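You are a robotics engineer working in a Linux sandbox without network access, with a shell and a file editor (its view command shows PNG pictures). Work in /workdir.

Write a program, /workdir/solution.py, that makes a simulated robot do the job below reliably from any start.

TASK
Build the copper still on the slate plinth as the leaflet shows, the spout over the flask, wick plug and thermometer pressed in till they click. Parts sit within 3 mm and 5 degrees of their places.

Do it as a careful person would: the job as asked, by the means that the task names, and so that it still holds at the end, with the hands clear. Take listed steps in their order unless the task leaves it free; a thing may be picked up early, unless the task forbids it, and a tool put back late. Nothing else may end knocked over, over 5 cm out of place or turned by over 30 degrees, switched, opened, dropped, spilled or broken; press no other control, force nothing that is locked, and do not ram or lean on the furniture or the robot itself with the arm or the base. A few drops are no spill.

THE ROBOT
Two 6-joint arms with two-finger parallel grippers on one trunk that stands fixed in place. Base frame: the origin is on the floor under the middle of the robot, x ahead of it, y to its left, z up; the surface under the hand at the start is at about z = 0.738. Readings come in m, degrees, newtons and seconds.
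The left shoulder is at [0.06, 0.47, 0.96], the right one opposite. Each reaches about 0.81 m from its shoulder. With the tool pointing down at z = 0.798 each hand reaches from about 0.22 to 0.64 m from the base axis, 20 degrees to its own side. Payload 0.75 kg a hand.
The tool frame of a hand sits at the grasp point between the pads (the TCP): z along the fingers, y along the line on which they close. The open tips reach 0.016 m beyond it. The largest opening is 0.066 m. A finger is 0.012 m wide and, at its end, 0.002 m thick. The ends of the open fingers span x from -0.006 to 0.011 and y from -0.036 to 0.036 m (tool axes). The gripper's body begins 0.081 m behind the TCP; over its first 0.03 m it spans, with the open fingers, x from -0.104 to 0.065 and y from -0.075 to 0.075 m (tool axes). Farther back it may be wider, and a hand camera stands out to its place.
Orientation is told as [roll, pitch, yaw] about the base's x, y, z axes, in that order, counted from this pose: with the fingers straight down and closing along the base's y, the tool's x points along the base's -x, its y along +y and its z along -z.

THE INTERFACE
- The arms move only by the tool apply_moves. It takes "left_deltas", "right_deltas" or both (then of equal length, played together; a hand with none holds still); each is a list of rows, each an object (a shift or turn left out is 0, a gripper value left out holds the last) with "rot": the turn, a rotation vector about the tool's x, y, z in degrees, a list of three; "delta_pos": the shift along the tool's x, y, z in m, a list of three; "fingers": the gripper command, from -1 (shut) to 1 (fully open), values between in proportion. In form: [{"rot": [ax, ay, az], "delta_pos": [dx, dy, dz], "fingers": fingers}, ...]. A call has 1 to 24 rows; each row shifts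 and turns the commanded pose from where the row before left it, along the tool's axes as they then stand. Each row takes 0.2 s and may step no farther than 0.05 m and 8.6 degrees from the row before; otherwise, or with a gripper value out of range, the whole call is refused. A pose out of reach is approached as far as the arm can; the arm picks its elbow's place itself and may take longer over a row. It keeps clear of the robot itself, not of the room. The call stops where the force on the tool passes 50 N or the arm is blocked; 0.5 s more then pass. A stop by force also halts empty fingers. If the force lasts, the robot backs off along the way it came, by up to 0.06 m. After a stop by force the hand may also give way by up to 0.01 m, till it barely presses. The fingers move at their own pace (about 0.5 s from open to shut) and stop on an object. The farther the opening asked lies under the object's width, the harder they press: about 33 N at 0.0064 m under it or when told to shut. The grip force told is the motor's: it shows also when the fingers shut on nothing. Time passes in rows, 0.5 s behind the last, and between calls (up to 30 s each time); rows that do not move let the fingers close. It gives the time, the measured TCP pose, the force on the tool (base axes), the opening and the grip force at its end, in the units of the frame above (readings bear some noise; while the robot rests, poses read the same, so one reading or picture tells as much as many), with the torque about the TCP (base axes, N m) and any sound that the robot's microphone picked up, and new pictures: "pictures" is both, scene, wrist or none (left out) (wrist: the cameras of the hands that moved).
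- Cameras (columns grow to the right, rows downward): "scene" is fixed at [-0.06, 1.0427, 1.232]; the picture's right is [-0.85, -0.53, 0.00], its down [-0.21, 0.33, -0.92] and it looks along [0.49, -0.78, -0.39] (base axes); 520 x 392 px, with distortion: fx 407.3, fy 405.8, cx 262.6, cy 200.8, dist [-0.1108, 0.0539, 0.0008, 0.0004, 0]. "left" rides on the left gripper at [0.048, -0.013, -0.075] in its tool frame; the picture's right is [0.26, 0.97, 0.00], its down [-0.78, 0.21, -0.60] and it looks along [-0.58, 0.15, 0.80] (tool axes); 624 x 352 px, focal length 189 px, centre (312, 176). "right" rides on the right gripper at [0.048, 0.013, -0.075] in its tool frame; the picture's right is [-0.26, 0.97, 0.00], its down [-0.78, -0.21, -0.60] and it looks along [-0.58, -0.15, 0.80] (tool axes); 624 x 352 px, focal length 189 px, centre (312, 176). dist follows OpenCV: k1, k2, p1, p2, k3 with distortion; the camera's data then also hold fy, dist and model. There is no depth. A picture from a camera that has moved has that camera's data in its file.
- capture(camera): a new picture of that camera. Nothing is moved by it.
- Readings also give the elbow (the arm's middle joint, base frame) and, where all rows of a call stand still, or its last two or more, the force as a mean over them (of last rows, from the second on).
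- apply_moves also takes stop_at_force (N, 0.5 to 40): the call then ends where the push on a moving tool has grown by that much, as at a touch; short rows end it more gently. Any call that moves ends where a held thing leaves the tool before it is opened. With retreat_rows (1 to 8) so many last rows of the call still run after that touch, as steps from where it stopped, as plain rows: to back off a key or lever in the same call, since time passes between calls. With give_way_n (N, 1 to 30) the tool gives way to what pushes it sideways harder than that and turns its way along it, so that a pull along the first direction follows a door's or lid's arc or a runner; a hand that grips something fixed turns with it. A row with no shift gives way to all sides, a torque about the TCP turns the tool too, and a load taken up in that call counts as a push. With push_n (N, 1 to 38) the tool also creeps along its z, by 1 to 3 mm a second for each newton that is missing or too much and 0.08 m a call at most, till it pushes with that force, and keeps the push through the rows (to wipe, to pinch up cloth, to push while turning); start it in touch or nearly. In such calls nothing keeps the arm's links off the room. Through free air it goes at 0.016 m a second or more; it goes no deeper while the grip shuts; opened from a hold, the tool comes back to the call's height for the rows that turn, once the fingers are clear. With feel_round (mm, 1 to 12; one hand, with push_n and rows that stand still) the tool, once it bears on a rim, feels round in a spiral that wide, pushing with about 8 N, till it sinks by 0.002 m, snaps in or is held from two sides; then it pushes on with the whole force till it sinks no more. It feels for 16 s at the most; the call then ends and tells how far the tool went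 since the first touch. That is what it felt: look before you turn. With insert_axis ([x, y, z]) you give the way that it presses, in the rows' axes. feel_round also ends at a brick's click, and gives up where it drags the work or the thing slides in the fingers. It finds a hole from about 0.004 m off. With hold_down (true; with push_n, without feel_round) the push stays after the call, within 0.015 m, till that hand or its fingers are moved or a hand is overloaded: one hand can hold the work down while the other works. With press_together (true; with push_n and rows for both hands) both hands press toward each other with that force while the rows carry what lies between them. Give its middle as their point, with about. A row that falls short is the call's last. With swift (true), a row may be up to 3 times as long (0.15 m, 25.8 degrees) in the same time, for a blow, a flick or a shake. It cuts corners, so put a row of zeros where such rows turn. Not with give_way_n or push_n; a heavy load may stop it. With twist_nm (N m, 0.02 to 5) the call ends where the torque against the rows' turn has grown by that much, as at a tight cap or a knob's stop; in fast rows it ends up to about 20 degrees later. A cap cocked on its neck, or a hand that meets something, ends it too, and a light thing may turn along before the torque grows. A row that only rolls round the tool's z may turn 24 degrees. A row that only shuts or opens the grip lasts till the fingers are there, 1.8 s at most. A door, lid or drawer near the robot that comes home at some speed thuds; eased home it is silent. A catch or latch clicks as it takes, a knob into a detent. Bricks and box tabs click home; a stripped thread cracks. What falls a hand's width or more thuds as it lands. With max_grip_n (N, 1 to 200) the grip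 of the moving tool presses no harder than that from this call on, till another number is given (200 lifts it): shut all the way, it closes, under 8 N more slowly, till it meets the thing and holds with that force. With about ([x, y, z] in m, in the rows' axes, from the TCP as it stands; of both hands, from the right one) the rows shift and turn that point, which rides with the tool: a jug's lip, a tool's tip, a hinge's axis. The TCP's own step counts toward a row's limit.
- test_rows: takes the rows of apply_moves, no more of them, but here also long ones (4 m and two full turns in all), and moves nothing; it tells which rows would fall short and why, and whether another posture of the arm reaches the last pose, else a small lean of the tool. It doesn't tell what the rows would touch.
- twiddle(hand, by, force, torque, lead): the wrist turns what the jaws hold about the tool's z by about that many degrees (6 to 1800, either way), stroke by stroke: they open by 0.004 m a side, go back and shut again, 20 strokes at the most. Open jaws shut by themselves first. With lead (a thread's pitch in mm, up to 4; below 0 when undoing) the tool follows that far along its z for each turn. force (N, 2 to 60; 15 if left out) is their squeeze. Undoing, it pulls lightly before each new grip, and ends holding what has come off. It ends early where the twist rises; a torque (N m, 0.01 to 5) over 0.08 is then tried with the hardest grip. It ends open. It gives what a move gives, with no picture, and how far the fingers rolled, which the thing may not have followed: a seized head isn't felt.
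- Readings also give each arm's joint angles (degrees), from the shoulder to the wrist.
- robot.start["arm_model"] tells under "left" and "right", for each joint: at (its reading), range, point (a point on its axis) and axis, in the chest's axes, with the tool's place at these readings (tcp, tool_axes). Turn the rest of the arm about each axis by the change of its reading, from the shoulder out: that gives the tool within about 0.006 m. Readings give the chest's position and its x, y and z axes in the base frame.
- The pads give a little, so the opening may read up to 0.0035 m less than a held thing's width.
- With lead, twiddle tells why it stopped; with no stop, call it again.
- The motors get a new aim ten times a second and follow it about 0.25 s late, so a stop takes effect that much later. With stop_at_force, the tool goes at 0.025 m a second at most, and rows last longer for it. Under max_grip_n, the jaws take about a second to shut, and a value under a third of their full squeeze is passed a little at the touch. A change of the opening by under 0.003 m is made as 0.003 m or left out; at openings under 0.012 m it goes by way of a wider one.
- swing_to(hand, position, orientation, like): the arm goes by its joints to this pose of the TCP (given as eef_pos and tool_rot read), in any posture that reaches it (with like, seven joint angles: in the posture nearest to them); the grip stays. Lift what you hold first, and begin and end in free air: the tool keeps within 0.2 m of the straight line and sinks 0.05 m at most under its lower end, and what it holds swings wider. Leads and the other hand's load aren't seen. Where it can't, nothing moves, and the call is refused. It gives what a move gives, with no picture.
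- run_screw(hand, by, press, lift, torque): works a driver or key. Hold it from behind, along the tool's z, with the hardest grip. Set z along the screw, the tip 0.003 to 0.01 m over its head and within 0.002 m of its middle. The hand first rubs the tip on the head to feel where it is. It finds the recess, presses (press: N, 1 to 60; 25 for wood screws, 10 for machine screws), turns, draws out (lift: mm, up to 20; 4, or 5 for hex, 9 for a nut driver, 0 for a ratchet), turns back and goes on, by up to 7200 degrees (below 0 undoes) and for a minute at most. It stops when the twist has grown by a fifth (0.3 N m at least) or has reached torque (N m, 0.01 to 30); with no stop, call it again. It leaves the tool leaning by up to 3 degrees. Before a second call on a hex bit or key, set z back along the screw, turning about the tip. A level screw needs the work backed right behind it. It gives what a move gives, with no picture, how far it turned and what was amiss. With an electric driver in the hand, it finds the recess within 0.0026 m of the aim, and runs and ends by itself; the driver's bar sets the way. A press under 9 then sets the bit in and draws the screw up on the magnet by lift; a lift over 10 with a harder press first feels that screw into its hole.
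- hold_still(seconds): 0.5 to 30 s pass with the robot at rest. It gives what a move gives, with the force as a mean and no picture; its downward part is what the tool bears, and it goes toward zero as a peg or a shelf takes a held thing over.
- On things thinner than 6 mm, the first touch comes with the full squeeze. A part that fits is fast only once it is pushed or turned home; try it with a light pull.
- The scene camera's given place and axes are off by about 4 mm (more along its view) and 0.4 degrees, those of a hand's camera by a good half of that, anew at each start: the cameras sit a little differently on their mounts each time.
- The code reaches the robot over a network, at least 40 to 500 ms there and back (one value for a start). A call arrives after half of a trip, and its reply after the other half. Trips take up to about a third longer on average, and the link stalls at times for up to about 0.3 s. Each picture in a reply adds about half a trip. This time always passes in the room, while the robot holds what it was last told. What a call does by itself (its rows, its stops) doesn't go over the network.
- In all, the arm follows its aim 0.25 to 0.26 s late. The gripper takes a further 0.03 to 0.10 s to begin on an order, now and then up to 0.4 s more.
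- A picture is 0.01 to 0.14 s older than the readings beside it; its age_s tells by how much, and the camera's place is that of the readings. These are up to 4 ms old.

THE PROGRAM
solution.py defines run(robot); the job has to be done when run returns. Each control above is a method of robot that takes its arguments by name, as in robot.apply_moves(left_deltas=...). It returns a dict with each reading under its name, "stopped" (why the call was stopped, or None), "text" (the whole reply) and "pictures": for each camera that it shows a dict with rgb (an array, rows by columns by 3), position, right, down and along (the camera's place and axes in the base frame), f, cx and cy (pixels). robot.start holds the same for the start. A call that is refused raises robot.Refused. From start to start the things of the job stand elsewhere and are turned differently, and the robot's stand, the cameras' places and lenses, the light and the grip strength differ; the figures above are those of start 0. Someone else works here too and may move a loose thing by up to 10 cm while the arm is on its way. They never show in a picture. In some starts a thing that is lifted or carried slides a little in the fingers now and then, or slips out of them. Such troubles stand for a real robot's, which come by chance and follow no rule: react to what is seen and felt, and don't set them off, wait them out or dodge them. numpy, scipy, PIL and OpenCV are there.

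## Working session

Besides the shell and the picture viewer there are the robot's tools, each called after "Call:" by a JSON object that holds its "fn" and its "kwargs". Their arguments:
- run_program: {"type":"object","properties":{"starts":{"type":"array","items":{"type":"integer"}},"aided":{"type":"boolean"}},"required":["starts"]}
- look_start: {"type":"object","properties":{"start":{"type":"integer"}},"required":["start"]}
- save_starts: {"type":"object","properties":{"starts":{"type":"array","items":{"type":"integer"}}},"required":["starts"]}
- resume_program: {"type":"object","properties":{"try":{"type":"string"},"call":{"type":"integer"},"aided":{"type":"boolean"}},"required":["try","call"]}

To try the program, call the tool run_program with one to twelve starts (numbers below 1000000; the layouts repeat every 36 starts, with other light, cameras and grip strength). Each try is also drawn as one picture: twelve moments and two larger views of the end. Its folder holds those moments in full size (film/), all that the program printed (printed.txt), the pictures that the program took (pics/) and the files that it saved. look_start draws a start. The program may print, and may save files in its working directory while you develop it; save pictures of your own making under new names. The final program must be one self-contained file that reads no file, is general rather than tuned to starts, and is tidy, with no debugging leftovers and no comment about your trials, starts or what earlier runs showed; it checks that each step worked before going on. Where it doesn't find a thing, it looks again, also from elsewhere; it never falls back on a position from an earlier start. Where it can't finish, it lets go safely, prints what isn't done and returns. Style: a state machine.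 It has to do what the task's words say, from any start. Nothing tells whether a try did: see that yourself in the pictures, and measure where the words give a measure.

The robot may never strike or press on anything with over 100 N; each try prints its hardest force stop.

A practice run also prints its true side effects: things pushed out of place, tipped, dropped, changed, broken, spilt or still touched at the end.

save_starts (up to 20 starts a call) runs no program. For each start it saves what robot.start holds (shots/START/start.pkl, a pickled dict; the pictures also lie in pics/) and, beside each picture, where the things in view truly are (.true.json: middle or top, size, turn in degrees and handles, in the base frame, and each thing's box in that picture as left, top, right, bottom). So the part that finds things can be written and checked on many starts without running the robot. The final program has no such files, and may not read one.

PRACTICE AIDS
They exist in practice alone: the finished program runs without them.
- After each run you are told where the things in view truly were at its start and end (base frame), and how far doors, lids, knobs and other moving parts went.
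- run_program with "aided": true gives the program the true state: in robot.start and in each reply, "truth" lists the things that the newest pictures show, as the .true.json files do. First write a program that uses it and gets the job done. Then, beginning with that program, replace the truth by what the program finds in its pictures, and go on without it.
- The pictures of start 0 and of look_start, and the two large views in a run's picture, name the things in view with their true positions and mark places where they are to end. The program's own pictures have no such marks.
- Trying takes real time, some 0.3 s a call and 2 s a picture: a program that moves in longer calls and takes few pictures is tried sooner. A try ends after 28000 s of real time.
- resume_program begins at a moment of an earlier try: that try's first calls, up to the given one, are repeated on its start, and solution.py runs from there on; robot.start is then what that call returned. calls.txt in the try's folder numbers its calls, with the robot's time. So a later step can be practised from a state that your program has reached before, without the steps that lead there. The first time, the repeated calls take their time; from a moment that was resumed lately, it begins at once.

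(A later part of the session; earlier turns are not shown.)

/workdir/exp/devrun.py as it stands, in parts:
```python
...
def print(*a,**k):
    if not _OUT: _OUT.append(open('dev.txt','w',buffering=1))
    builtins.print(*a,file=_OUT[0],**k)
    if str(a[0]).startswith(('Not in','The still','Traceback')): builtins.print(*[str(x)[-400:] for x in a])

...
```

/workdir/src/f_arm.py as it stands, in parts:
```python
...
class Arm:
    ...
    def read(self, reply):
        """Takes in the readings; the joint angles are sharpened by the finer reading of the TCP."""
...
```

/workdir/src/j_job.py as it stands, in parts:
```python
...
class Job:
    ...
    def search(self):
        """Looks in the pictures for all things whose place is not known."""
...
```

```bash
cd /workdir && sed -n 60,120p src/c_parts.py; sed -n 150,330p src/h_plan.py
```

```text
PIPE_FEET = np.array([(0, 0, 44), (PIPE_SPAN, 0, 0)]) * MM


@dataclass
class Step:
    """One step of the leaflet: where a part goes and how it is held."""
    name: str
    base: str               # the part that it sits on
    seat: np.ndarray        # its pose on that part
    depth: float            # how far it goes down into its seat
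    over: float             # how far it goes down past other parts before that
    width: float            # its width where it is gripped
    band: float             # the height at which it is gripped
    reach: float            # how far the finger tips go past that place
    brim: float             # the highest place at which it can be gripped
    keyed: bool = False     # its turn about the upright matters
    head: float = 0.0       # of a plug that clicks in: the height at which it is pressed,
    bears: tuple = ()       # and gaps over its seat, with the force (N) up to which the gripping fingers press it at each
    settling: float = 0.6   # how far it moves away from the arm as it is set down and loaded
    play: float = 16.0      # by how much the open fingers are wider than it
    risk: float = 0.0       # what the planner charges for this grip
    seat_risk: float = 0.0  # and for taking it to its seat with it
    pitch: float = 180.0    # by how much the fingers may slant against its axis
    endwise: bool = False   # the fingers close along its axis

    @property
    def clicks(self):
        return self.head > 0

    def kinds(self, head_down=False):
        """The step with each of its grips: the usual one, one that needs less room and, of a lying plug, one by its ends.

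        The wick is best pressed in by its stub: with the finger tips on its head, it can't slide through the pads."""
        length = SHAPES[self.name].high[2] / MM
        sparing = replace(self, band=2 * self.band - self.brim if head_down else self.brim, reach=3, play=8, risk=4.0)
        by_ends = replace(self, width=length, band=length / 2, reach=5, play=12, risk=5.0, endwise=True)
        by_stub = replace(self, width=6.2, band=24.5, reach=3, play=16, seat_risk=0.0, pitch=30,
                          bears=([-3.5, -2.5, 5, 7], [0, 34, 34, 8]))
        return [self, sparing] + [by_ends] * self.clicks + [by_stub] * (self.name == "wick")


STEPS = [
    Step("burner", "plinth", at(BURNER_RING, 0, SLAB), 7, 0, 42, 15, 4, 15.5),
    Step("flask", "plinth", at(FLASK_RING, 0, SLAB), 7, 0, 23, 54, 9, 57),
    Step("pillar", "plinth", at(PILLAR_RING, 0, SLAB), 7, 0, 52, 76, 12, 78),
    Step("wick", "burner", at(z=20), 8, 0, 19, 15.3, 4, 14.8, play=11, seat_risk=14.0,
         head=18.6, bears=([-0.5, 0.5, 6.6, 7.6], [0, 30, 30, 8])),
    Step("stove", "plinth", at(BURNER_RING, 0, SLAB), 7, 39, 60, 51, 12, 54),
    Step("boiler", "stove", at(z=50), 8, 0, 52, 71, 8, 76),
    Step("sieve", "boiler", at(z=60), 20, 0, 12, 29, 8, 31),
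    Step("column", "boiler", at(z=70), 10, 15, 52, 38, 14, 46),
    Step("dome", "column", at(z=40), 10, 0, 18, 58, 6, 60),
    Step("cooler", "pillar", at(z=74.2), 8, 0, 60, 66, 14, 75, keyed=True),
    Step("coil", "cooler", at(z=10.5), 72.5, 0, 18, 86, 8, 90, settling=1.0),
    Step("pipe", "dome", at(z=10), 10, 0, 18, 76.5, 5, 78, keyed=True, settling=1.1),
    Step("thermometer", "pipe", at(z=69.5), 12.5, 0, 32, 20.5, 9, 22.7, head=26.7, bears=([4.3, 6.3], [0, 12])),
]
ORDER = {step.name: number for number, step in enumerate(STEPS)}
# The plinth can be towed by any of its rings; here the seat is that ring's place.
TOWS = [Step("plinth", "table", at(x), 0, 0, width, 27, 2.5, 27, keyed=True)
        for x, width in ((BURNER_RING, 51), (PILLAR_RING, 56.6), (FLASK_RING, 50.6))]


@dataclass
class Leg:
    """One move of a part by one arm."""
    step: Step
    arm: Arm
    cost: float = np.inf
    grip: np.ndarray = None         # the tool's pose in the part's frame
    pick: np.ndarray = None         # joint angles at the pick
    place: np.ndarray = None        # and at the goal
    onto: Thing = None              # what the part is put on
    goal: np.ndarray = None         # its pose on that, unless it goes to its seat

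    @property
    def final(self):
        return self.goal is None


def pick_rise(step, T=np.eye(4)):
    """From how high the fingers come down on the part at that pose."""
    top = (SHAPES[step.name].points @ T[2, :3]).max()
    return top + (step.reach + 22.5 - step.band * T[2, 2]) * MM


def seat_rise(step, T):
    return max((step.depth + step.over + 26) * MM, pick_rise(step, T))


def pair(step, arm, picks, places):
    """The best pick and place that share a grip."""
    (c0, q0), (c1, q1) = picks, places
    best = Leg(step, arm)
    risks = step.risk + 3.0 * (step.name == "pipe") * np.cos(np.radians(TURNS)) ** 2     # it can swing between the pads
    for p in range(len(c0)):
        a, b = np.argwhere(np.isfinite(c0[p])), np.argwhere(np.isfinite(c1[p]))
        if len(a) and len(b):
            qa, qb = q0[p][tuple(a.T)], q1[p][tuple(b.T)]
            cost = c0[p][tuple(a.T)][:, None] + 1.3 * c1[p][tuple(b.T)] + 1.5 * (a[:, 1:] != b[:, 1]) + risks[a[:, :1]]
            cost += cdist(qa[:, 3:], qb[:, 3:], "cityblock") / 250 + np.abs(qa[:, 3:] - REST[3:]).sum(1)[:, None] / 400
            if step.keyed:
                cost[a[:, :1] != b[:, 0]] = np.inf
            i, j = np.unravel_index(np.argmin(cost), cost.shape)
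            if cost[i, j] < best.cost:
                best = Leg(step, arm, cost[i, j], grips(step)[p, a[i, 0]], qa[i], qb[j])
    return best


def room(world, points, *without):
    """How far the table is free round each point, but for some things."""
    taken = np.vstack([apply(b.T, b.shape.points[::3]) for b in world.bodies(*without)])
    return np.minimum(cKDTree(taken[:, :2]).query(points[:, :2])[0], world.ground.room_at(points))


def free_spots(world, step, count=7):
    """Places on the table, within reach of both arms, where the part can be put down."""
    thing = world.things[step.name]
    spots = np.stack(np.meshgrid(np.arange(0.23, 0.62, 0.015), np.arange(-0.33, 0.34, 0.015), [world.floor]), -1).reshape(-1, 3)
    free = room(world, spots, thing) - thing.shape.high[1]
    reach = np.max([np.linalg.norm((spots - arm.shoulder)[:, :2], axis=1) for arm in world.arms], axis=0)
    merit = np.where(free > 0.018, np.minimum(free, max(0.05, thing.shape.radius)) - 0.3 * reach, -np.inf)
    chosen = []
    while len(chosen) < count and np.isfinite(merit.max()):
        chosen.append(spots[np.argmax(merit)])
        merit[np.linalg.norm(spots - chosen[-1], axis=1) < 0.055] = -np.inf
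    return chosen


def rests(world, step):
    """Poses in which the part stays put on its way, each with what it then rests on."""
    thing, holder, ways = world.things[step.name], world.things["holder"], [np.eye(4)] * (step.name != "pipe")
    if step.name == "pipe" or step.clicks or not upright(thing.T):
        ways += [way for way in resting_poses(step.name) if -0.55 < way[2, 2] < 0.1]
    turns = [pose(rotation=R) for R in rot(2, np.arange(0, 360, 30))]
    ways = [each @ way for way in ways for each in (turns[::2] if step.keyed or not upright(way) else turns[:1])]
    places = [(holder.T @ PIPE_IN_HOLDER @ each, holder) for each in turns[2:-1] if step.name == "pipe" and holder.known]
    for T, onto in places + [(shifted(way, spot), world.table) for way, spot in product(ways, free_spots(world, step))]:
        if upright(T) and not step.keyed or room(world, apply(T, thing.shape.points[::5]), thing, onto).min() > 0.018:
            yield T, onto


def seat_pose(world, step):
    """Where the part is to sit, on the parts as they stand."""
    things = world.things
    T = pose((things[step.base].T @ step.seat)[:3, 3], things["plinth"].T[:3, :3])
    if step.name == "pipe":
        span = apply(things["coil"].T, [0, 0, 0.094]) - T[:3, 3]
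        T[:3, :3] = rot(2, heading(span))
        T[:3, 3] += T[:3, 0] * (np.linalg.norm(span[:2]) - PIPE_SPAN * MM) / 2
    return T


def drawn_place(world, step):
    """Where the leaflet has the part, on the plinth as it stands."""
    below = next((other for other in STEPS if other.name == step.base), None)
    return (drawn_place(world, below) if below else world.things["plinth"].T) @ step.seat


def options(world, step, T, rise, others):
    """For each arm the costs and joint angles of all grips on the part at that pose, among the other bodies."""
    bodies = others + [world.things[step.name].body.at(T)]
    return [rate(Space(world, arm, open_for(step), bodies), levelled(step, T, arm) @ grips(step), rise) for arm in world.arms]


def foreseen(world, step, done):
    """The bodies round the step's part as they will stand when some other steps are done."""
    places = {other.name: drawn_place(world, other) for other in done if not world.things[other.name].built}
    return [body.at(places.get(body.name, body.T)) for body in world.bodies(world.things[step.name])]


def plan(world, step, aside=False):
    """The next leg of a part's way to its seat: straight there, or aside to a spot where it is gripped anew."""
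    thing = world.things[step.name]
    kinds = step.kinds(head_down=thing.T[2, 2] < -0.9)
    now, then = world.bodies(thing), foreseen(world, step, STEPS[:ORDER[step.name]])
    seat = drawn_place(world, step) if aside else seat_pose(world, step)

    def rated(T, rise, others):
        return [options(world, kind, T, rise(kind, T), others) for kind in kinds]

    def best(picks, places):
        return min((pair(kind, arm, a, b) for kind, *both in zip(kinds, picks, places)
                    for arm, a, b in zip(world.arms, *both)), key=lambda each: each.cost)

    def by_grip(costs):
        return np.concatenate([kind.risk / 2 + cost.min(2 if step.keyed else (1, 2)).ravel()
                               for kind, both in zip(kinds, costs) for cost, _ in both])

    picks = rated(thing.T, pick_rise, now)
    seats = [[(cost + kind.seat_risk, q) for cost, q in both] for kind, both in zip(kinds, rated(seat, seat_rise, then))]
    legs = [] if aside else [replace(best(picks, seats), onto=world.things[step.base])]
    stops = [(rest, onto, rated(rest, pick_rise, now)) for rest, onto in rests(world, step)] if aside or legs[0].cost > 6 else []
    if stops:
        tolls = np.array([7.0 if step.keyed and not upright(rest) else 1.5 for rest, _, _ in stops])
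        onward = np.array([best(rated(rest, pick_rise, then) if aside else there, seats).cost for rest, _, there in stops])
        holds = np.array([by_grip(there) for _, _, there in stops])
        hops = np.array([(hold + holds).min(1) for hold in holds]) + tolls + 3
        for _ in range(2):
            onward = np.minimum(onward, (hops + onward).min(1))
        for (rest, onto, there), further in zip(stops, tolls + onward):
            leg = best(picks, there)
            legs.append(replace(leg, cost=0.55 * leg.cost + further, onto=onto, goal=inv(onto.T) @ rest))
    leg = min(legs, key=lambda each: each.cost, default=None)
    if leg is None or not np.isfinite(leg.cost):
        raise Trouble(f"no grip takes the {step.name} to its place")
    leg.grip = inv(thing.T) @ levelled(step, thing.T, leg.arm) @ leg.grip
    return leg


def piles(world):
    """Each tall part that is built in, the latest first, with the parts that stand on it."""
    built = [world.things[step.name] for step in STEPS[ORDER["pillar"]:] if world.things[step.name].built and not step.clicks]
    return [[thing for thing in built[k:] if thing.name == "pipe" or np.linalg.norm((thing.T - built[k].T)[:2, 3]) < 0.01]
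            for k in reversed(range(len(built)))]


def in_the_way(world, step):
    """Other steps whose parts have to go aside now: they hem in a part, or the growing still will hem them in."""
    def pick_cost(each, others):
        return min(20.0, *(cost.min() for kind in each.kinds()[1:]
                           for cost, _ in options(world, kind, world.things[kind.name].T, pick_rise(kind), others)))

    part = world.things[step.name]
    cost = pick_cost(step, world.bodies(part))
    for later in STEPS[ORDER[step.name] + 1:] + [step]:
        thing = world.things[later.name]
        if not thing.known or thing.built:
            continue
        if cost > 9 and pick_cost(step, world.bodies(part, thing)) < cost - 6:
            yield later
        elif pick_cost(later, foreseen(world, later, STEPS[:ORDER[later.name]])) > 9:
            now = pick_cost(later, world.bodies(thing))
            if pick_cost(later, foreseen(world, later, [step])) > now + 1:
                yield later
            elif now > 19:
                yield from (STEPS[ORDER[pile[-1].name]] for pile in piles(world) if pick_cost(later, world.bodies(thing, *pile)) < 9)


def flat(points):
    """The x and y of points as complex numbers."""
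    return points[..., 0] + 1j * points[..., 1]
```

```bash
cd /workdir && python wr.py thermometer 072 2>&1 | cut -c1-260 | tail -70
```

```text
077 227 lean26 10t2:-2 8t2:3 5t2:6 4t2:3-2 |4t2 |4t1 |4t1
077 228 lean46 10t2:-1 10t3:-1 9t3:3 5t3:8 4t3:4-6 |4t3 |4t2 |4t2
077 229 lean35 9t1:0 6t1:0 5t1:1-3 -1t1:9 |-1t1 |-1t0 |-1t0
077 230 lean2 9t2:-4 5t2:11-12 |5t2 |5t2 |5t2
077 231 lean35 11t0:--0 10t0:0 9t1:-1 8t0:4 4t1:9 4t0:9 4t1:10 |5t0 |4t1 |4t1
078 257 lean56 11t1:-0 11t2:-1 10t2:2-4 9t2:6-10 6t2:7-11 |6t2 |5t3 |5t3
078 271 lean15 11t1:--2 10t1:2 9t1:2-5 6t1:8 5t1:13-12 |5t1 |5t1 |5t1
078 273 lean63 9t3:2-5 8t3:9 5t3:11-11 |5t3 |5t2 |5t2
078 284 lean42 10t1:0 9t0:5 9t1:2-4 7t1:5 5t1:6-12 4t1:12-13 |5t1 |5t1 |5t1
080 255 lean26 10t1:-3 10t0:6-6 9t0:6 8t1:9 5t1:10 5t0:15-15 |5t0 |5t0 |5t0
080 259 lean24 11t0:1 8t0:1-3 5t1:2 4t1:3-6 0t1:5-8 |0t1 |0t0 |0t0
080 280 lean44 8t0:0 7t0:3 4t1:5 3t1:5 2t1:6 1t1:6-5 |1t1 |1t0 |1t0
080 304 lean35 10t1:-4 8t0:11 5t1:10-12 5t0:11 5t1:11 5t0:13 5t1:13-14 |5t0 |5t1 |5t1
080 309 lean58 10t13:1 3t13:0-2 1t13:2-7 |2t13 |-256t23 |-259t180
080 309 lean62 11t1:1-1 10t1:2 9t1:4-4 9t2:7 8t1:7 5t1:10 5t2:11-13 |5t2 |5t2 |5t2
```

```bash
cd /workdir && grep -n "thermometer" runs/080_start309/dev.txt 2>/dev/null | tail -120 | cut -c1-240 | head -90; ls runs/080_start309 | head -20; cat sec.sh; cat ds.sh
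```

```text
45:   find thermometer YES *3mm 37,47@36,-38t0*3mm 45,25@69,-39t90 25,22@38,30t90 3s
818:approach thermometer call 1105 t=1924 real=1865 right onto=table risk=0 cost=6.9 q=[ 25.  44.  95. -14.  84. -13.]
822:poise thermometer call 1111 t=1953 real=1882
826:grasp thermometer call 1116 t=1960 real=1887
828:lift thermometer call 1119 t=1964 real=1889
830:carry thermometer call 1121 t=1967 real=1892
833:set_down thermometer call 1123 t=1974 real=1898
836:release thermometer call 1129 t=1981 real=1903
837:check thermometer call 1132 t=1988 real=1907
839:choose thermometer call 1133 t=1989 real=1908
840:approach thermometer call 1133 t=1989 real=1908 right onto=pipe risk=0 cost=3.6 q=[52. 51. 73. 23. 75. 43.]
843:poise thermometer call 1137 t=1999 real=1913
847:grasp thermometer call 1141 t=2004 real=1916
849:lift thermometer call 1145 t=2010 real=1919
851:carry thermometer call 1147 t=2015 real=1923
854:align thermometer call 1150 t=2022 real=1932
860:insert thermometer call 1156 t=2032 real=1958
865:press thermometer call 1171 t=2051 real=2008
870:retry thermometer call 1176 t=2057 real=2032
873:insert thermometer call 1179 t=2061 real=2046
878:press thermometer call 1192 t=2078 real=2087
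884:retry thermometer call 1198 t=2084 real=2111
887:insert thermometer call 1201 t=2088 real=2122
892:press thermometer call 1210 t=2100 real=2153
898:retry thermometer call 1216 t=2106 real=2176
903:insert thermometer call 1221 t=2114 real=2200
908:press thermometer call 1232 t=2128 real=2237
913:retry thermometer call 1237 t=2134 real=2259
916:insert thermometer call 1240 t=2137 real=2269
921:press thermometer call 1248 t=2148 real=2298
928:retry thermometer call 1255 t=2156 real=2329
931:insert thermometer call 1258 t=2160 real=2341
936:press thermometer call 1267 t=2172 real=2397
942:retry thermometer call 1273 t=2180 real=2439
947:insert thermometer call 1278 t=2190 real=2483
952:press thermometer call 1291 t=2205 real=2558
955:release thermometer call 1293 t=2208 real=2572
957:check thermometer call 1296 t=2213 real=2591
961:TROUBLE 1298 check the thermometer has not stayed where it was put
962:recover thermometer call 1298 t=2215 real=2594
963:survey thermometer call 1301 t=2221 real=2597
987:calibrate thermometer call 1347 t=2300 real=2657
988:review thermometer call 1347 t=2300 real=2657
990:search thermometer call 1347 t=2300 real=2659
991:   find thermometer no  20,55@60,-18t180*2mm 14,21@60,9t90 10,16@75,-13t90 2s
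992:inspect thermometer call 1347 t=2300 real=2663
999:search thermometer call 1355 t=2327 real=2680
1000:   find thermometer YES *1mm 22,61@60,-18t180*1mm 12,27@75,-12t180 14,20@60,9t90 4s
1002:search thermometer call 1355 t=2327 real=2689
1003:choose thermometer call 1355 t=2327 real=2691
1004:approach thermometer call 1355 t=2327 real=2701 right onto=table risk=4 cost=10.3 q=[  17.   54.   74.   61.   40. -102.]
1007:poise thermometer call 1360 t=2360 real=2720
1011:grasp thermometer call 1363 t=2364 real=2724
1013:lift thermometer call 1366 t=2369 real=2727
1015:carry thermometer call 1368 t=2372 real=2731
1018:set_down thermometer call 1371 t=2380 real=2740
1021:release thermometer call 1377 t=2387 real=2747
1022:check thermometer call 1380 t=2391 real=2750
1024:choose thermometer call 1381 t=2392 real=2751
1025:approach thermometer call 1381 t=2392 real=2752 right onto=pipe risk=0 cost=3.5 q=[ 65.  55.  64. -22.  79. -47.]
1028:poise thermometer call 1386 t=2404 real=2759
1032:grasp thermometer call 1391 t=2410 real=2764
1034:lift thermometer call 1395 t=2417 real=2768
1036:carry thermometer call 1397 t=2421 real=2773
1039:align thermometer call 1400 t=2429 real=2785
1045:insert thermometer call 1407 t=2441 real=2820
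1050:press thermometer call 1420 t=2457 real=2887
1057:release thermometer call 1426 t=2463 real=2921
1058:check thermometer call 1429 t=2469 real=2930
1062:choose thermometer call 1431 t=2471 real=2932
1063:push_home thermometer call 1431 t=2471 real=2932
1081:check thermometer call 1457 t=2508 real=2984
1084:choose thermometer call 1458 t=2509 real=2985
1088:VERDICT pipe 2.4 z0.5 t0 y1; thermometer 2.8 z0.5 t0 y0;
calls.txt
ck
dev.txt
film
film.png
log.pkl
looks
pics
printed.txt
solution.py
sv
#!/bin/bash
# sec.sh RUN from to : dev log between two calls
awk -v a=$2 -v b=$3 '/^[a-z_]+ .*call [0-9]+/{for(i=1;i<=NF;i++) if($i=="call") n=$(i+1)} n>=a&&n<=b' /workdir/runs/$1/dev.txt | sed -E 's/ +/ /g; s/ t=[0-9]+ real=[0-9]+//' | cut -c1-${4:-170}
#!/bin/bash
# short view of dev logs
for r in "$@"; do echo "== $r"; python - $r <<'PY'
import sys,re
o=[]
for l in open(f'/workdir/runs/{sys.argv[1]}/dev.txt'):
    w=l.split()
    if not w: continue
    if w[0]=='approach': o.append(f"\n{w[1][:4]}@{w[3]}{w[6][0].upper()}{'' if w[7] not in('onto=table','onto=holder') else '>'+w[7][5]}{'s' if w[8]!='risk=0' else ''}c{float(w[9][5:]):.0f}")
    elif w[0] in('survey','inspect','retry','push_home','put_aside'): o.append(w[0][:4]+'@'+w[w.index('call')+1])
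    elif w[0] in('TROUBLE','REFUSED','Not','The','Traceback','VERDICT'): o.append('<'+l.strip()[:170 if w[0]=='VERDICT' else 70]+'>')
    elif w[0]=='SOUND': o.append(w[3].strip("']")+w[1])
    elif w[0]=='stray': o.append(re.sub(' +',' ',l.strip()))
    elif w[0]=='find' and w[2]=='no': o+=['no-'+w[1][:4]]*(w[1]!='holder' and 'no-'+w[1][:4] not in o[-6:])
    elif w[0]=='find' and '*' not in w[3] and w[1]!='holder': o.append('?'+w[1][:4])
    elif w[0]=='true':
        v=[[float(x) for x in g.split()] for g in re.findall(r'\[([^\]]*)\]',l)]; h=lambda a:(a[0]**2+a[1]**2)**.5
        o.append(f"t{v[0][0]:.0f} s{h(v[1]):.1f}{'' if abs(v[1][2])<1.1 else f'z{v[1][2]:.0f}'} p{h(v[2]):.1f} e{h(v[3]):.1f}")
print(re.sub(r' t0 s[01]\.\d p[01]\.\d e[01]\.\d','',' '.join(o).replace(' \n',' | ')))
PY
done
```

```bash
cd /workdir && ./sec.sh 080_start309 1141 1296 200
```

```text
grasp thermometer call 1141
 settle 2x [-0.3 0.3 0.7] [-0.1 0. 0. ]
lift thermometer call 1145
 look 1147 r 0.1s ther(0.46,83,6) ther(0.39,90,3) | err vs plin [-15.2 -16.3 -1.3] tilt 92.3/[94]
carry thermometer call 1147
 travel r 2 -> [ 34. 47. 37. -15. 34. 18.] off [ 0.2 0.3 0.1 0.3 -0. -0.2]
 look 1150 r 0.1s pipe(0.68,131,1) ther(0.63,84,4) ther(0.48,91,2) | err vs pipe [3.8 1.1 0.8] tilt 0.7/[3]
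align thermometer call 1150
 travel l 1 -> [-26. 30. 51. -38. 58. 22.] off [ 0.1 -0.7 1.8 -0. -0.8 0.3]
 look 1153 l 0.1s pipe(0.65,143,1) | err vs pipe [4.1 0.7 1.7] tilt 0.7/[3]
 settle 0x [-0.2 0.2 2. ] [-0.2 -0.3 -0.1]
 look 1155 r 0.1s pipe(0.62,148,0) ther(0.6,85,2) ther(0.62,87,0) | err vs pipe [3. 1.4 1.2] tilt 0.2/[2]
 look 1156 l 0.2s pipe(0.66,147,0) | err vs pipe [3.1 1.4 1.2] tilt 0.3/[2]
insert thermometer call 1156
 look 1159 r 0.1s pipe(0.63,148,0) ther(0.61,85,1) ther(0.6,88,0) | err vs pipe [1.8 0.4 1. ] tilt 0.8/[3]
 look 1160 l 0.2s pipe(0.68,134,0) | err vs pipe [1.9 0.4 1. ] tilt 0.8/[3]
 settle 6x [-0. 0.5 -1.2] [-0.4 0.3 0.4]
 sink 1171 True -1.0,-1.2,17.7(F-1.6) -1.3,-0.7,13.9(o0.09 F3.5) -1.0,-0.6,13.8(o0.28 F4.2) -0.9,-0.5,13.8(o0.55 F4.8) -0.4,-0.4,13.7(o0.82 F5.4) 0.0,-0.3,13.6(o0.84 F7.2)
press thermometer call 1171
 push 1172 at [ 0.6 -0.3 13.5] F 11.1 11.0
 push 1173 at [ 0.3 -0.7 13.4] F 12.7 12.9
 look 1174 r 0.2s pipe(0.61,151,1) ther(0.55,85,3) ther(0.47,91,2) | err vs pipe [3.2 1. 2.8] tilt 0.8/[4]
 look 1175 l 0.2s pipe(0.66,133,0) | err vs pipe [3.2 1.9 2.9] tilt 0.8/[4]
retry thermometer call 1176
 look 1178 r 0.2s pipe(0.53,167,0) ther(0.57,87,2) ther(0.48,95,3) | err vs pipe [2.6 1.3 2.3] tilt 0.9/[6]
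 look 1179 l 0.2s pipe(0.65,136,1) | err vs pipe [2.9 1.3 2.2] tilt 0.9/[6]
insert thermometer call 1179
 look 1182 r 0.1s pipe(0.56,168,0) ther(0.59,86,1) ther(0.48,96,3) | err vs pipe [3.8 1.1 2.2] tilt 0.4/[6]
 look 1183 l 0.1s pipe(0.64,138,0) | err vs pipe [3.8 1.1 2.2] tilt 0.4/[6]
 settle 5x [-0.2 -0. -0.3] [ 0.3 -0.1 0.1]
 sink 1192 True 0.0,-0.3,16.8(F-0.4) 0.7,-0.3,15.0(o0.06 F2.5) 1.1,-0.2,15.0(o0.28 F4.7) 1.7,0.2,15.1(o0.35 F6.2) 1.8,0.2,15.1(o0.59 F7.1)
press thermometer call 1192
 push 1193 at [ 1.9 0.3 14.9] F 9.4 10.0
 push 1194 at [ 2.1 0.2 14.9] F 11.4 11.8
 push 1195 at [ 0.4 -1.2 14.7] F 13.7 14.7
 look 1196 r 0.2s pipe(0.57,164,3) ther(0.59,89,1) ther(0.46,94,4) | err vs pipe [4.5 2. 3.3] tilt 0.3/[7]
 look 1197 l 0.2s pipe(0.68,140,0) | err vs pipe [4.5 1.9 3.3] tilt 0.3/[7]
retry thermometer call 1198
 look 1200 r 0.1s pipe(0.61,154,1) ther(0.54,88,1) ther(0.4,95,5) | err vs pipe [4.6 0.4 2.4] tilt 0.3/[8]
 look 1201 l 0.1s pipe(0.66,142,0) | err vs pipe [4.7 0.4 2.5] tilt 0.3/[8]
insert thermometer call 1201
 look 1204 r 0.1s pipe(0.61,167,1) ther(0.55,87,1) ther(0.45,91,5) | err vs pipe [5.5 0.5 2.6] tilt 0.5/[8]
 look 1205 l 0.1s pipe(0.64,135,0) | err vs pipe [5.5 0.5 2.6] tilt 0.5/[8]
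 settle 2x [-0.2 0.1 -0.4] [ 0.1 -0.6 0.1]
 sink 1210 True -0.4,0.4,16.9(F-2.3) 0.2,0.1,15.5(o0.04 F3.9) 1.1,0.7,15.4(o0.21 F2.5) 1.4,0.7,15.3(o0.47 F5.2)
press thermometer call 1210
 push 1211 at [ 1.5 0.7 15.4] F 6.9 7.4
 push 1212 at [ 1.7 0.6 15.3] F 10.7 10.5
 push 1213 at [ 0.6 -0.1 15.6] F 12.0 13.1
 look 1214 r 0.1s pipe(0.54,161,1) ther(0.6,85,0) ther(0.57,85,0) | err vs pipe [5.9 1.4 2.6] tilt 0.2/[8]
 look 1215 l 0.1s pipe(0.65,136,0) | err vs pipe [5.8 1.4 2.7] tilt 0.2/[8]
retry thermometer call 1216
 look 1218 r 0.1s pipe(0.59,154,1) ther(0.58,86,0) ther(0.52,87,1) | err vs pipe [5.7 1.3 2.5] tilt 0.5/[8]
 look 1219 l 0.1s pipe(0.68,148,0) | err vs pipe [5.6 1.3 2.5] tilt 0.4/[8]
 travel l 1 -> [-26. 37. 56. -55. 40. 117.] off [ 0.3 0.8 -0.9 0. 0.3 0.1]
 look 1221 l 0.2s pipe(0.56,128,2) ther(0.04,15,0) therNone | err vs pipe [5.5 1.3 2.5] tilt 0.5/[8]
insert thermometer call 1221
 look 1224 r 0.1s pipe(0.57,167,0) ther(0.59,87,0) ther(0.6,86,0) | err vs pipe [5.8 1.3 2.6] tilt 0.6/[8]
 look 1225 l 0.2s pipe(0.54,127,1) ther(0.13,19,0) ther(0.21,24,1) | err vs pipe [5.7 1.3 2.6] tilt 0.6/[8]
 settle 3x [ 0.2 -0.5 -0.5] [ 0.3 -0.1 -0. ]
 sink 1232 True -1.2,1.3,17.0(F-0.2) -0.9,1.4,15.6(o0.24 F5.2) -1.0,1.2,15.7(o0.49 F5.0) -0.5,1.6,15.7(o0.63 F4.7) 0.3,1.9,15.7(o0.74 F7.3)
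press thermometer call 1232
 push 1233 at [ 0.4 1.9 15.6] F 8.9 9.0
 push 1234 at [ 0.4 1.6 15.5] F 12.7 12.9
 look 1235 r 0.1s pipe(0.5,167,1) ther(0.62,87,0) ther(0.62,88,0) | err vs pipe [5.7 0.8 2.7] tilt 0.2/[8]
 look 1236 l 0.2s pipe(0.48,125,1) therNone | err vs pipe [ 5.8 -1.4 2.6] tilt 0.2/[9]
retry thermometer call 1237
 look 1239 r 0.1s pipe(0.54,161,1) ther(0.61,90,0) ther(0.58,89,0) | err vs pipe [ 5.8 -1.3 2.8] tilt 0.4/[9]
 look 1240 l 0.2s pipe(0.54,126,0) therNone | err vs pipe [ 6. -1.3 2.7] tilt 0.4/[9]
insert thermometer call 1240
 look 1243 r 0.1s pipe(0.61,165,0) ther(0.59,90,0) ther(0.58,85,0) | err vs pipe [ 6.2 -1.5 2.6] tilt 0.5/[9]
 look 1244 l 0.2s pipe(0.54,129,0) therNone | err vs pipe [ 6.1 -1.6 2.6] tilt 0.5/[9]
 settle 1x [-0.2 0.4 -0.5] [ 0.1 -0.4 0.1]
 sink 1248 True -0.4,-2.0,17.0(F-1.1) 0.1,-1.9,15.9(o0.09 F0.6) 0.8,-1.6,15.9(o0.27 F3.3) 0.9,-1.5,15.9(o0.49 F4.0)
press thermometer call 1248
 push 1249 at [ 1.2 -1.4 15.9] F 6.0 5.1
 push 1250 at [ 1.4 -1.2 15.6] F 10.4 10.5
 push 1251 at [ 1.2 -1.5 15.6] F 10.9 11.2
 push 1252 at [-0.3 -3.2 15.7] F 13.5 14.5
 look 1253 r 0.2s pipe(0.57,164,2) ther(0.55,90,1) ther(0.5,92,4) | err vs pipe [ 6.3 -1.5 3.2] tilt 0.2/[10]
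 look 1254 l 0.3s pipe(0.51,120,1) coil(0.29,84,0) ther(0.03,16,0) therNone | err vs pipe [ 6.8 -1.5 3. ] tilt 0.3/[10]
retry thermometer call 1255
 look 1257 r 0.1s pipe(0.66,133,1) ther(0.54,90,1) ther(0.49,93,3) | err vs pipe [ 7.2 -0.8 3.1] tilt 0.3/[10]
 look 1258 l 0.3s pipe(0.56,120,1) ther(0.02,18,0) therNone | err vs pipe [ 7.1 -0.9 3.1] tilt 0.3/[10]
insert thermometer call 1258
 look 1261 r 0.1s pipe(0.56,166,1) ther(0.55,88,0) ther(0.5,87,2) | err vs pipe [ 7.8 -0.6 3.4] tilt 0.3/[10]
 look 1262 l 0.3s pipe(0.54,122,0) ther(0.02,17,0) ther(0.15,23,2) | err vs pipe [ 7.8 -0.7 3.4] tilt 0.3/[10]
 settle 3x [-0.1 -0.5 0.7] [-0.3 -0.1 0. ]
 sink 1267 True 0.3,0.9,15.8(F0.3) 0.7,0.9,15.9(o0.27 F2.4) 1.3,1.0,16.1(o0.46 F4.8)
press thermometer call 1267
 push 1268 at [ 1.3 0.7 16. ] F 6.4 5.7
 push 1269 at [ 0.9 0.4 16. ] F 8.6 7.8
 push 1270 at [ 0.7 0.1 15.8] F 12.1 12.2
 look 1271 r 0.2s pipe(0.57,175,0) ther(0.57,85,1) ther(0.51,89,2) | err vs pipe [ 7.9 -0.6 3.4] tilt 0.2/[11]
 look 1272 l 0.3s pipe(0.56,120,1) ther(0.01,16,0) ther(0.15,19,1) | err vs pipe [ 8.2 -0.7 3.3] tilt 0.2/[11]
retry thermometer call 1273
 look 1275 r 0.2s pipe(0.65,136,1) ther(0.55,87,0) ther(0.52,90,7) | err vs pipe [ 7.5 -0.8 3.7] tilt 0.2/[11]
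 look 1276 l 0.3s pipe(0.51,120,1) ther(0.03,19,0) therNone | err vs pipe [ 7.7 -0.8 3.5] tilt 0.2/[11]
 travel l 1 -> [-62. 12. 108. 105. 45. -12.] off [-0.1 0.9 0.2 -1. 0.2 0.2]
 look 1278 l 0.2s pipe(0.63,119,1) | err vs pipe [ 7.8 -0.9 3.6] tilt 0.2/[12]
insert thermometer call 1278
 look 1281 r 0.1s pipe(0.59,159,1) ther(0.58,87,0) ther(0.51,90,4) | err vs pipe [ 8.4 -1. 3.4] tilt 0.4/[12]
 look 1282 l 0.2s pipe(0.63,120,0) | err vs pipe [ 8.4 -1. 3.4] tilt 0.4/[12]
 settle 2x [ 0.1 -0. 0.2] [ 0. -0.9 0.1]
 sink 1291 True 0.9,-0.4,16.3(F-0.5) 1.2,-0.3,14.2(o0.13 F0.8) 1.0,0.3,7.3(o-0.12 F0.9) 1.1,0.4,7.3(o0.15 F1.6) 2.0,1.1,5.3(o-0.09 F3.2) 2.1,1.4,5.3(o0.18 F3.9) 2.3,1.4,5.2(o0.38 F6.2) 2.4,1.5,5.3(o0.
press thermometer call 1291
 look 1292 r 0.2s pipe(0.5,173,14) ther(0.51,67,1) ther(0.59,69,6) | err vs pipe [10.9 0. 3.2] tilt 1.2/[13]
 look 1293 l 0.2s pipe(0.67,98,1) | err vs pipe [10.8 -0.1 3.4] tilt 1.2/[13]
release thermometer call 1293
 SOUND 1295 ['heard: thud']
check thermometer call 1296
 look 1297 r 0.1s ther(0.11,105,13) pipe(0.54,83,2) | err vs pipe [ 90.3 97.5 234.6] tilt 0.1/[180]
 look 1298 l 0.2s pipe(0.51,108,2) ther(0.05,40,0) | err vs pipe [ 90.3 97.6 234.6] tilt 0.2/[180]
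 true seat ther [180] [ 87. 101. -232.] pl [ 87.5 101.1 -231.5] est [-1.4 0.6 5. ]
TROUBLE 1298 check the thermometer has not stayed where it was put
```

```bash
cd /workdir && grep -n "def scatter" -A12 src/a_geom.py; cat > z.py <<'E'
import glob,re
for f in sorted(glob.glob('runs/0[4-8]*/dev.txt')):
    L=open(f).read().split('\n'); o=[]
    for i,l in enumerate(L):
        if l.startswith('press thermometer'):
            s=L[i-1]
            g=re.findall(r',([-\d.]+)\(',s)
            j=i+1
            while j<len(L) and L[j].startswith(' '): j+=1
            pu=[re.search(r'\[([^\]]*)\]',x).group(1).split()[2] for x in L[i+1:j] if x.strip().startswith('push')]
            k=i-1
            while 'err vs' not in L[k]: k-=1
            e=re.search(r'err vs \w+ \[([^\]]*)\] tilt (\S+)',L[k])
            helper='ther(' in L[k] and float(re.search(r'ther\(([\d.]+)',L[k]).group(1))>0.27
            o.append(f"{g[-1] if g else '?'}>{pu[-1] if pu else '-'} {L[j].split()[0][:3] if j<len(L) and L[j] else ''} e[{re.sub(' +',' ',e.group(1)).strip() if e else ''}] {e.group(2) if e else ''} {'H' if helper else '-'}")
    if o: print(f.split('/')[1].replace('_start',' '),' | '.join(o[:4]))
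E
python z.py
```

```text
041 113 2.8>- rel e[0.9 -0.2 -1.7] 0.5/[1] -
041 124 4.5>- rel e[1.4 1.1 -0.3] 0.6/[1] -
041 127 8.8>5.5 rel e[0.1 0. 1.2] 0.8/[1] H
041 129 10.7>5.9 rel e[1.5 -0.3 0.5] 0.6/[0] -
041 140 0.1>- rel e[1.4 0.3 -0.7] 0.4/[1] -
046 136 9.2>5.6 rel e[1.2 -1.1 1.] 0.6/[2] -
046 147 8.5>5.2 rel e[-0. 0.2 1.1] 0.1/[1] H
046 158 9.5>6.2 rel e[0.3 -0.5 0.9] 0.8/[1] H
046 208 11.2>7.2 rel e[0.2 -0.8 2.] 0.4/[2] -
049 209 9.3>5.5 rel e[0.6 0.1 0.5] 0.3/[1] H
049 211 2.3>- rel e[-0.3 0.2 2.] 0.8/[2] H
049 212 9.9>5.8 rel e[-0.2 -0.7 0.2] 0.3/[2] H
056 215 0.1>- rel e[-0. -0.9 0.8] 4.1/[1] -
056 217 4.5>- rel e[0.5 1.5 0.4] 0.2/[1] H
056 218 0.6>- rel e[0.8 -0.2 0.1] 0.2/[0] H
060 213 4.7>- rel e[0.5 0.9 1.1] 0.3/[0] H
060 216 9.8>5.3 rel e[-0.5 0.5 -0.2] 0.2/[1] H
060 219 9.9>5.9 rel e[-1.1 -0.4 0.8] 0.3/[0] H
060 220 9.7>5.7 rel e[0.7 -0.5 0.4] 0.8/[1] H
060 221 13.5>13.5 ret e[-2.1 -1.5 1.2] 0.5/[0] - | 13.3>13.3 ret e[-1.4 -2.3 0.6] 0.7/[1] - | 13.4>13.6 ret e[-1.8 -1.8 0.6] 0.4/[1] - | 9.7>5.9 rel e[1.9 -1.2 -0.1] 1.1/[1] -
061 235 11.7>6.9 rel e[-0.1 -0. 1.9] 1.5/[3] H
061 237 6.3>- rel e[-0.1 0. 0.5] 0.8/[1] -
061 244 7.0>- rel e[0.5 -0.9 1.4] 0.4/[2] H
061 248 7.2>- rel e[1. 0. -1.4] 0.1/[2] -
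063 248 ?>4.4 rel e[0.4 0.8 -0.7] 0.3/[0] H
065 224 10.1>5.7 rel e[0.3 1.1 0.4] 0.1/[0] H
065 225 10.4>6. rel e[1.6 0.4 0.6] 0.9/[1] H
065 226 10.7>6.7 rel e[-1. -0.3 1.7] 0.1/[0] H
077 227 4.2>- rel e[0.2 -0.4 0.4] 1.0/[2] H
077 228 4.9>- rel e[-0.2 0.8 0.1] 0.9/[2] H
077 229 5.3>-0. rel e[-0.3 0.9 -0.7] 0.5/[1] H
077 230 9.6>6. rel e[-0.4 0.2 -0.3] 0.6/[1] H
077 231 8.3>3.9 rel e[1.8 1.2 0.3] 0.9/[0] -
078 257 5.9>- rel e[0.1 -0.8 0.2] 0.8/[1] -
078 271 10.6>6.3 rel e[-0.4 -0.4 1.5] 0.9/[1] -
078 273 12.8>12.8 ret e[3.1 0.9 -0.1] 0.0/[1] - | 9.4>4.9 rel e[3. 0.4 0.4] 0.8/[2] -
078 284 9.2>4.8 rel e[0.2 0.5 -0.4] 0.4/[1] H
080 255 10.9>5.9 rel e[-0.7 -0.5 0.6] 0.3/[0] H
080 259 -0.3>- rel e[0.4 0.1 0.1] 0.3/[0] H
080 280 0.6>- rel e[0.8 -0.3 -0.5] 0.5/[2] -
080 304 10.8>6. rel e[-0.9 1. 1.4] 0.3/[0] -
080 309 13.6>13.4 ret e[1.9 0.4 1.] 0.8/[3] - | 15.1>14.7 ret e[3.8 1.1 2.2] 0.4/[6] - | 15.3>15.6 ret e[5.5 0.5 2.6] 0.5/[8] - | 15.7>15.5 ret e[5.7 1.3 2.6] 0.6/[8] -
```

```bash
cd /workdir && grep -n "def scatter" -A12 src/*.py; cat src/f_arm.py | sed -n 95,353p
```

```text
src/e_fit.py:8:def scatter(shift, lean, height=None, spin=None, axis=UP):
src/e_fit.py-9-    """Covariance of a pose: shift across and height along the axis (mm), lean and spin (degrees)."""
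src/e_fit.py-10-    along = np.outer(axis, axis)
src/e_fit.py-11-    across = np.eye(3) - along
src/e_fit.py-12-    S = np.zeros((6, 6))
src/e_fit.py-13-    S[:3, :3] = (across * shift ** 2 + along * (shift if height is None else height) ** 2) * MM ** 2
src/e_fit.py-14-    S[3:, 3:] = (across * lean ** 2 + along * (lean if spin is None else spin) ** 2) * math.radians(1) ** 2
src/e_fit.py-15-    return S
src/e_fit.py-16-
src/e_fit.py-17-
src/e_fit.py-18-def scan(view, edges, steps, pivot, blur):
src/e_fit.py-19-    """Scores many small rigid steps (rows of six) by the edge ridges under the moved edge points."""
src/e_fit.py-20-    stride = 1 + len(edges) // 200
class Arm:
    """One arm. Its joints truly stand some degrees off their readings; they are soft and stick,
    so the command has to lead them. Angles and poses given to it are true ones."""

    def __init__(self, robot, hand, index):
        self.robot, self.hand, self.index = robot, hand, slice(index, index + 15)
        self.errors = np.zeros(15)      # joint offsets, their part that goes with the posture, the shoulder's shift
        self.lead = np.array([[0.2, 0.0, 0.6, 0.4, 0.4, 0.4], [-0.2, -1.5, -0.6, -0.4, -0.4, -0.4]])
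        self.way, self.snapped = np.zeros(6), False
        self.adrift = True              # the commanded pose is not known
        self.rounding = np.eye(4)       # by what the rounded rows have left the commanded pose off the aim
        self.shunned = []               # postures in which it fell short
        self.trail = []                 # the places that were passed when it last sank
        self.balls = HAND_BALLS * [1, -1 if hand == "left" else 1, 1, 1]
        self.read(robot.start)
        self.aim = self.came_from = self.settled_at = self.q
        self.camera = self.hue = self.load = None
        self.held = 0.0                 # the opening at which the load was gripped

    # What the arm's readings and estimated errors give.

    def read(self, reply):
        """Takes in the readings; the joint angles are sharpened by the finer reading of the TCP."""
        hand, side = self.hand, -1 if self.hand == "left" else 1
        self.opening = reply[hand + "_grip_width"]
        self.snapped |= any(sound in str(reply.get("heard")) for sound in ("snap", "click"))
        self.wrench = np.r_[reply[hand + "_ft_force"], reply[hand + "_moment"]]
        q = np.array(reply[hand + "_joint angles"])[[0, 1, 3, 4, 5, 6]] * [side, 1, 1, side, 1, side]
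        R = Rotation.from_euler("xyz", reply[hand + "_tool_rot"], degrees=True).as_matrix() * [-1, 1, -1]
        T = forward(SHOULDER[hand], q)
        weight = np.repeat([1 / (0.05 * MM), 1 / math.radians(0.05)], 3)
        J = joint_jacobian(SHOULDER[hand], q, T[:3, 3]) * weight[:, None]
        miss = np.r_[reply[hand + "_eef_pos"] - T[:3, 3], rotvec(R @ T[:3, :3].T)] * weight
        self.q = q + np.linalg.solve(J.T @ J + np.eye(6) / 0.05 ** 2, J.T @ miss)
        self.correct(0.0)

    def correct(self, change):
        self.errors += change
        self.bias = self.errors[:6] + self.errors[6:12]
        self.shoulder = SHOULDER[self.hand] + self.errors[12:]
        self.angles = self.q + self.bias
        self.T = forward(self.shoulder, self.angles)

    def holds(self):
        return self.load is not None and self.opening > max(self.held - 5 * MM, 0.3 * self.held)

    def jacobian(self, pivot):
        J, joints = np.zeros((6, STATES)), joint_jacobian(self.shoulder, self.angles, pivot)
        J[:, self.index] = np.hstack([joints, joints, np.eye(6, 3)])
        return J

    def solve(self, T):
        """Joint angles for tool poses, for both ways of the wrist; nan where they are out of range."""
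        q = inverse(self.shoulder, T)
        return np.where(((q - self.bias > Q_LOW) & (q - self.bias < Q_HIGH)).all(-1, keepdims=True), q, np.nan)

    def solve_near(self, T, near):
        """Joint angles for tool poses with the wrist bent the way it is in near."""
        return self.solve(T)[..., int(near[4] < 0), :]

    def body_balls(self, q):
        """Middles and radii of the balls that fill the hand and the arm."""
        elbow, wrist, T, _ = links(q)
        hand = self.balls[:, :3] @ np.swapaxes(T[..., :3, :3], -1, -2) + T[..., None, :3, 3]
        s = np.linspace(0, 0.86, 7)[:, None]
        arm = [elbow[..., None, :] + s * (wrist - elbow)[..., None, :], (0.4 + 0.6 * s[::2]) * elbow[..., None, :]]
        return np.concatenate([hand] + arm, -2) + self.shoulder, np.r_[self.balls[:, 3], np.full(11, 0.04)]

    def fingers(self):
        """The convex pieces of both fingers, in the base frame."""
        return [apply(self.T, finger) for piece in (np.vstack([FINGER_TIP, FINGER_HEEL]), FINGER_ROOT)
                for finger in both_fingers(piece, self.opening)]

    # Moving.

    def send(self, rows, **options):
        reply = self.robot.apply_moves(**{self.hand + "_deltas": rows}, **options)
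        self.read(reply)
        if shortfall(reply):
            self.aim, self.adrift = self.q, True
        return reply

    def command(self, aims, pace=1.0):
        """Sends the commanded joint angles through the aims. The shoulder lifts the stretched arm slowly, or it would stall."""
        if self.adrift:
            with suppress(Trouble):
                self.swing(self.angles)
        rows, q0, told = [], self.aim, links(self.aim)[2] @ self.rounding
        for q1 in np.clip(aims, [-174, -100, ELBOW_END, -174, -104, -174], [174, SHOULDER_END, 177, 174, 125, 174]):
            rough, levers = links(np.linspace(q0, q1, 12))[2], lever(np.linspace(q0, q1, 12))
            length = np.linalg.norm(np.diff(rough[:, :3, 3], axis=0), axis=1).max()
            angle = max(np.linalg.norm(rotvec(a[:3, :3].T @ b[:3, :3])) for a, b in zip(rough, rough[1:]))
            moving = max(length / 0.045, math.degrees(angle) / 8, np.abs(q1 - q0).max() / 11 / 9, 1e-4) / pace
            lifting = (q0 - q1)[1] / 11 / (0.7 + 8 * ramp(levers[:-1], 0.53, 0.38))
            along = np.r_[0, np.cumsum(np.maximum(moving, lifting))]
            qs = q0 + np.outer(np.interp(np.linspace(0, along[-1], math.ceil(along[-1]) + 1), along, np.arange(12) / 11), q1 - q0)
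            for q, T in zip(qs[1:], links(qs[1:])[2]):
                step = inv(told) @ T
                shift, turning = step[:3, 3].round(4), np.degrees(rotvec(step)).round(2)
                told = told @ pose(shift, turn(np.radians(turning)))
                rows.append((q, inv(T) @ told, {"delta_pos": shift.tolist(), "rot": turning.tolist()}))
            q0 = q1
        for i in range(0, len(rows), 24):
            batch = rows[i:i + 24]
            self.aim, self.rounding, _ = batch[-1]
            reason = shortfall(self.send([row for _, _, row in batch]))
            if reason:
                self.give_up(reason)

    def give_up(self, reason):
        self.aim, self.adrift = self.q, True
        if "left the tool" not in reason:
            self.shunned.append(self.angles)
        raise Trouble(f"the {self.hand} arm fell short ({reason})")

    def swing(self, angles):
        """Goes to the angles by the robot's own joint move, which also passes a straight wrist."""
        q, side = angles - self.bias, -1 if self.hand == "left" else 1
        T = forward(SHOULDER[self.hand], q)
        turned = Rotation.from_matrix(T[:3, :3] * [-1, 1, -1]).as_euler("xyz", degrees=True)
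        like = np.insert(q * [side, 1, 1, side, 1, side], 2, 0.0)
        try:
            self.read(self.robot.swing_to(hand=self.hand, position=T[:3, 3].tolist(), orientation=turned.tolist(),
                                          like=like.tolist()))
        except self.robot.Refused as refusal:
            raise Trouble(f"the {self.hand} arm could not swing ({refusal})")
        self.aim, self.rounding, self.way, self.adrift = q, np.eye(4), np.zeros(6), False

    def follow(self, path, pace=1.0, learn=True):
        """Moves the joints through the path of angles. Each command leads its joint by what that needs;
        the command of a joint that is to stay rests midway between its two leads."""
        aims, way = [], None
        q = self.came_from = self.q
        for target in np.array(path) - self.bias:
            before, way = way, np.sign(target - q) * (np.abs(target - q) > 0.4 * JERK)
            lead = np.where(way == 0, self.lead.mean(0), np.where(way > 0, *self.lead))
            if before is None or (way != before).any():
                aims.append(q + lead)
            q = np.where(way == 0, q, target)
            aims.append(q + lead)
        self.command(aims, pace)
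        self.way = way
        if learn:
            self.learn()

    def learn(self):
        """Notes by how much the joints trail their command after a move through free air."""
        for j, (lead, moved) in enumerate(zip(np.clip(self.aim - self.q, -3.5, 3.5), self.q - self.came_from)):
            way = self.way[j] or np.sign(moved) * (abs(moved) > JERK[j])
            k = int(way < 0)
            change = lead - self.lead[k, j]
            if way and abs(moved) > 0.06:
                self.lead[k, j] += change * (0.8 if abs(moved) > 3 else 0.5)
                self.lead[1 - k, j] += change * SHARED_LEAD[j] * (0.8 if abs(moved) > 3 else 0.2)
            elif change * way > 0:
                self.lead[k, j] += 0.7 * change
        self.lead = -np.sort(-self.lead, axis=0)

    def travel(self, route):
        for q in route:
            bends = self.q[4], q[4] - self.bias[4]
            if min(bends) > 4 or max(bends) < -4:
                self.follow([q])
                if self.angles[1] > q[1] + 2.5:
                    self.follow([q], pace=0.1)
            else:
                for piece in np.linspace(self.angles, q, 2 + int(np.abs(q - self.angles).max() / 60))[1:]:
                    self.swing(piece)
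            if np.linalg.norm(links(self.angles)[1] - links(q)[1]) > 0.04:
                self.give_up("it does not follow")
            self.adrift |= np.abs(np.delete(self.aim - self.q, 1)).max() > 5

    def reach(self, goal, near):
        """The joint angles, not far from near, that come closest to a pose within their ranges and with a bent wrist."""
        low, high = Q_LOWEST.copy(), Q_HIGHEST.copy()
        (low if near[4] > self.bias[4] else high)[4] = math.copysign(5.0, near[4] - self.bias[4])

        def misfit(q):
            T = forward(self.shoulder, q + self.bias)
            return np.r_[(T - goal)[:3, 3] / MM, np.degrees(rotvec(T @ inv(goal))) * [1, 1, 0.4], (q + self.bias - near) / 80]

        found = least_squares(misfit, np.clip(near - self.bias, low, high), bounds=(low, high), ftol=1e-4)
        if np.abs(found.fun).max() > 6:
            raise Trouble(f"the {self.hand} arm does not reach")
        return found.x + self.bias

    def line(self, goal, pace=0.5, learn=True):
        """Takes the tool straight to a pose nearby."""
        start, path = self.T, [self.angles]
        length = np.linalg.norm(self.miss(goal, start[:3, 3]) * [1, 1, 1, 0.1, 0.1, 0.1])
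        for share in np.linspace(0, 1, 2 + int(length / 0.012))[1:]:
            path.append(self.reach(blend(start, goal, share), path[-1]))
        self.follow(path[1:], pace, learn)

    def miss(self, goal, point):
        """The step that would take the tool to the goal, told at a point that rides with the tool."""
        carried = goal @ inv(self.T)
        return np.r_[apply(carried, point) - point, rotvec(carried)]

    def settle(self, goal, point, across, upright=1.5, lean=0.8, slope=(0, 0), tries=12, learn=True):
        """Corrects the pose by the fewest joints that do it, till a point (in the tool frame) is in its place.

        The tolerances are in mm and degrees; across counts from a line of that slope through the place."""
        weight = np.diag(1 / np.array([across * MM] * 2 + [upright * MM] + [math.radians(lean)] * 3))
        weight[:2, 2] = -weight[0, 0] * np.array(slope)
        for attempt in range(tries):
            miss = weight @ self.miss(goal, apply(self.T, point))
            if max(math.hypot(*miss[:2]), abs(miss[2]), np.linalg.norm(miss[3:])) < 1 + attempt / tries:
                break
            J = weight @ joint_jacobian(self.shoulder, self.angles, apply(self.T, point))
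            choices, leeway = [], (np.minimum(Q_LOWEST - self.q, 0), np.maximum(Q_HIGHEST - self.q, 0))
            for mask in range(1, 64):
                A = J * [mask >> j & 1 for j in range(6)]
                dq = np.linalg.solve(A.T @ A + np.eye(6) * 0.05, A.T @ miss).clip(*leeway)
                if (np.abs(dq) > 0.4 * JERK).any():
                    choices.append((np.sum((miss - A @ dq) ** 2) + 0.6 * np.sum((A * JERK) ** 2) + 0.05 * dq @ dq, mask, dq))
            if choices:
                self.follow([self.angles + min(choices)[2]], learn=learn)

    def slope(self, point):
        """How far aside a point (in the tool frame) goes for each unit that the shoulder alone lifts it."""
        way = joint_jacobian(self.shoulder, self.angles, apply(self.T, point))[:3, 1]
        return way[:2] / way[2]

    def bearing(self):
        """The upward force on the tool, as the shoulder's motor tells it."""
        way = joint_jacobian(self.shoulder, self.angles, self.T[:3, 3])[:, 1]
        return way @ self.wrench / way[2]

    def sink(self, point, drop):
        """Lowers a point (in the tool frame) by the shoulder alone. True if it bears on something before that."""
        low, aim, forces = apply(self.T, point)[2] - drop, self.q + self.lead.mean(0), []
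        over, self.trail = 0.0, [apply(self.T, point)]
        while self.trail[-1][2] > low:
            if over > 1.0 or over > 0.45 and forces[-1] > min(forces) + 2.0:
                return True
            aim[1] = self.q[1] + self.lead[0, 1] + max(over, -0.1) + 0.26
            self.command([aim.copy()], pace=0.2)
            over = aim[1] - self.q[1] - self.lead[0, 1]
            forces.append(self.bearing())
            self.trail.append(apply(self.T, point))
        return False

    def push(self, force, point, anchor):
        """Presses down harder by so many newtons at a point, and steers the tool back over the anchor pose.

        The waist is left alone: it would stick under the load and then jump."""
        J = joint_jacobian(self.shoulder, self.angles, point)
        miss = self.miss(anchor, point) * [1, 1, 0, 1, 1, 1]
        weighted = J * np.repeat([1, 0.15], 3)[:, None]
        back = np.linalg.solve(weighted.T @ weighted + 2e-7 * np.eye(6), weighted.T @ (miss * np.repeat([1, 0.15], 3)))
        self.command([self.aim - force * J[2] / math.radians(1) / STIFFNESS + np.r_[0, 0.7 * back[1:]]], pace=0.4)

    def relax(self):
        """Takes the push off."""
        self.command([self.q + self.lead.mean(0)], pace=0.3)

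    def grip(self, opening):
        self.send([{"fingers": float(np.clip(2 * opening / WIDEST - 1, -1, 1))}])
```

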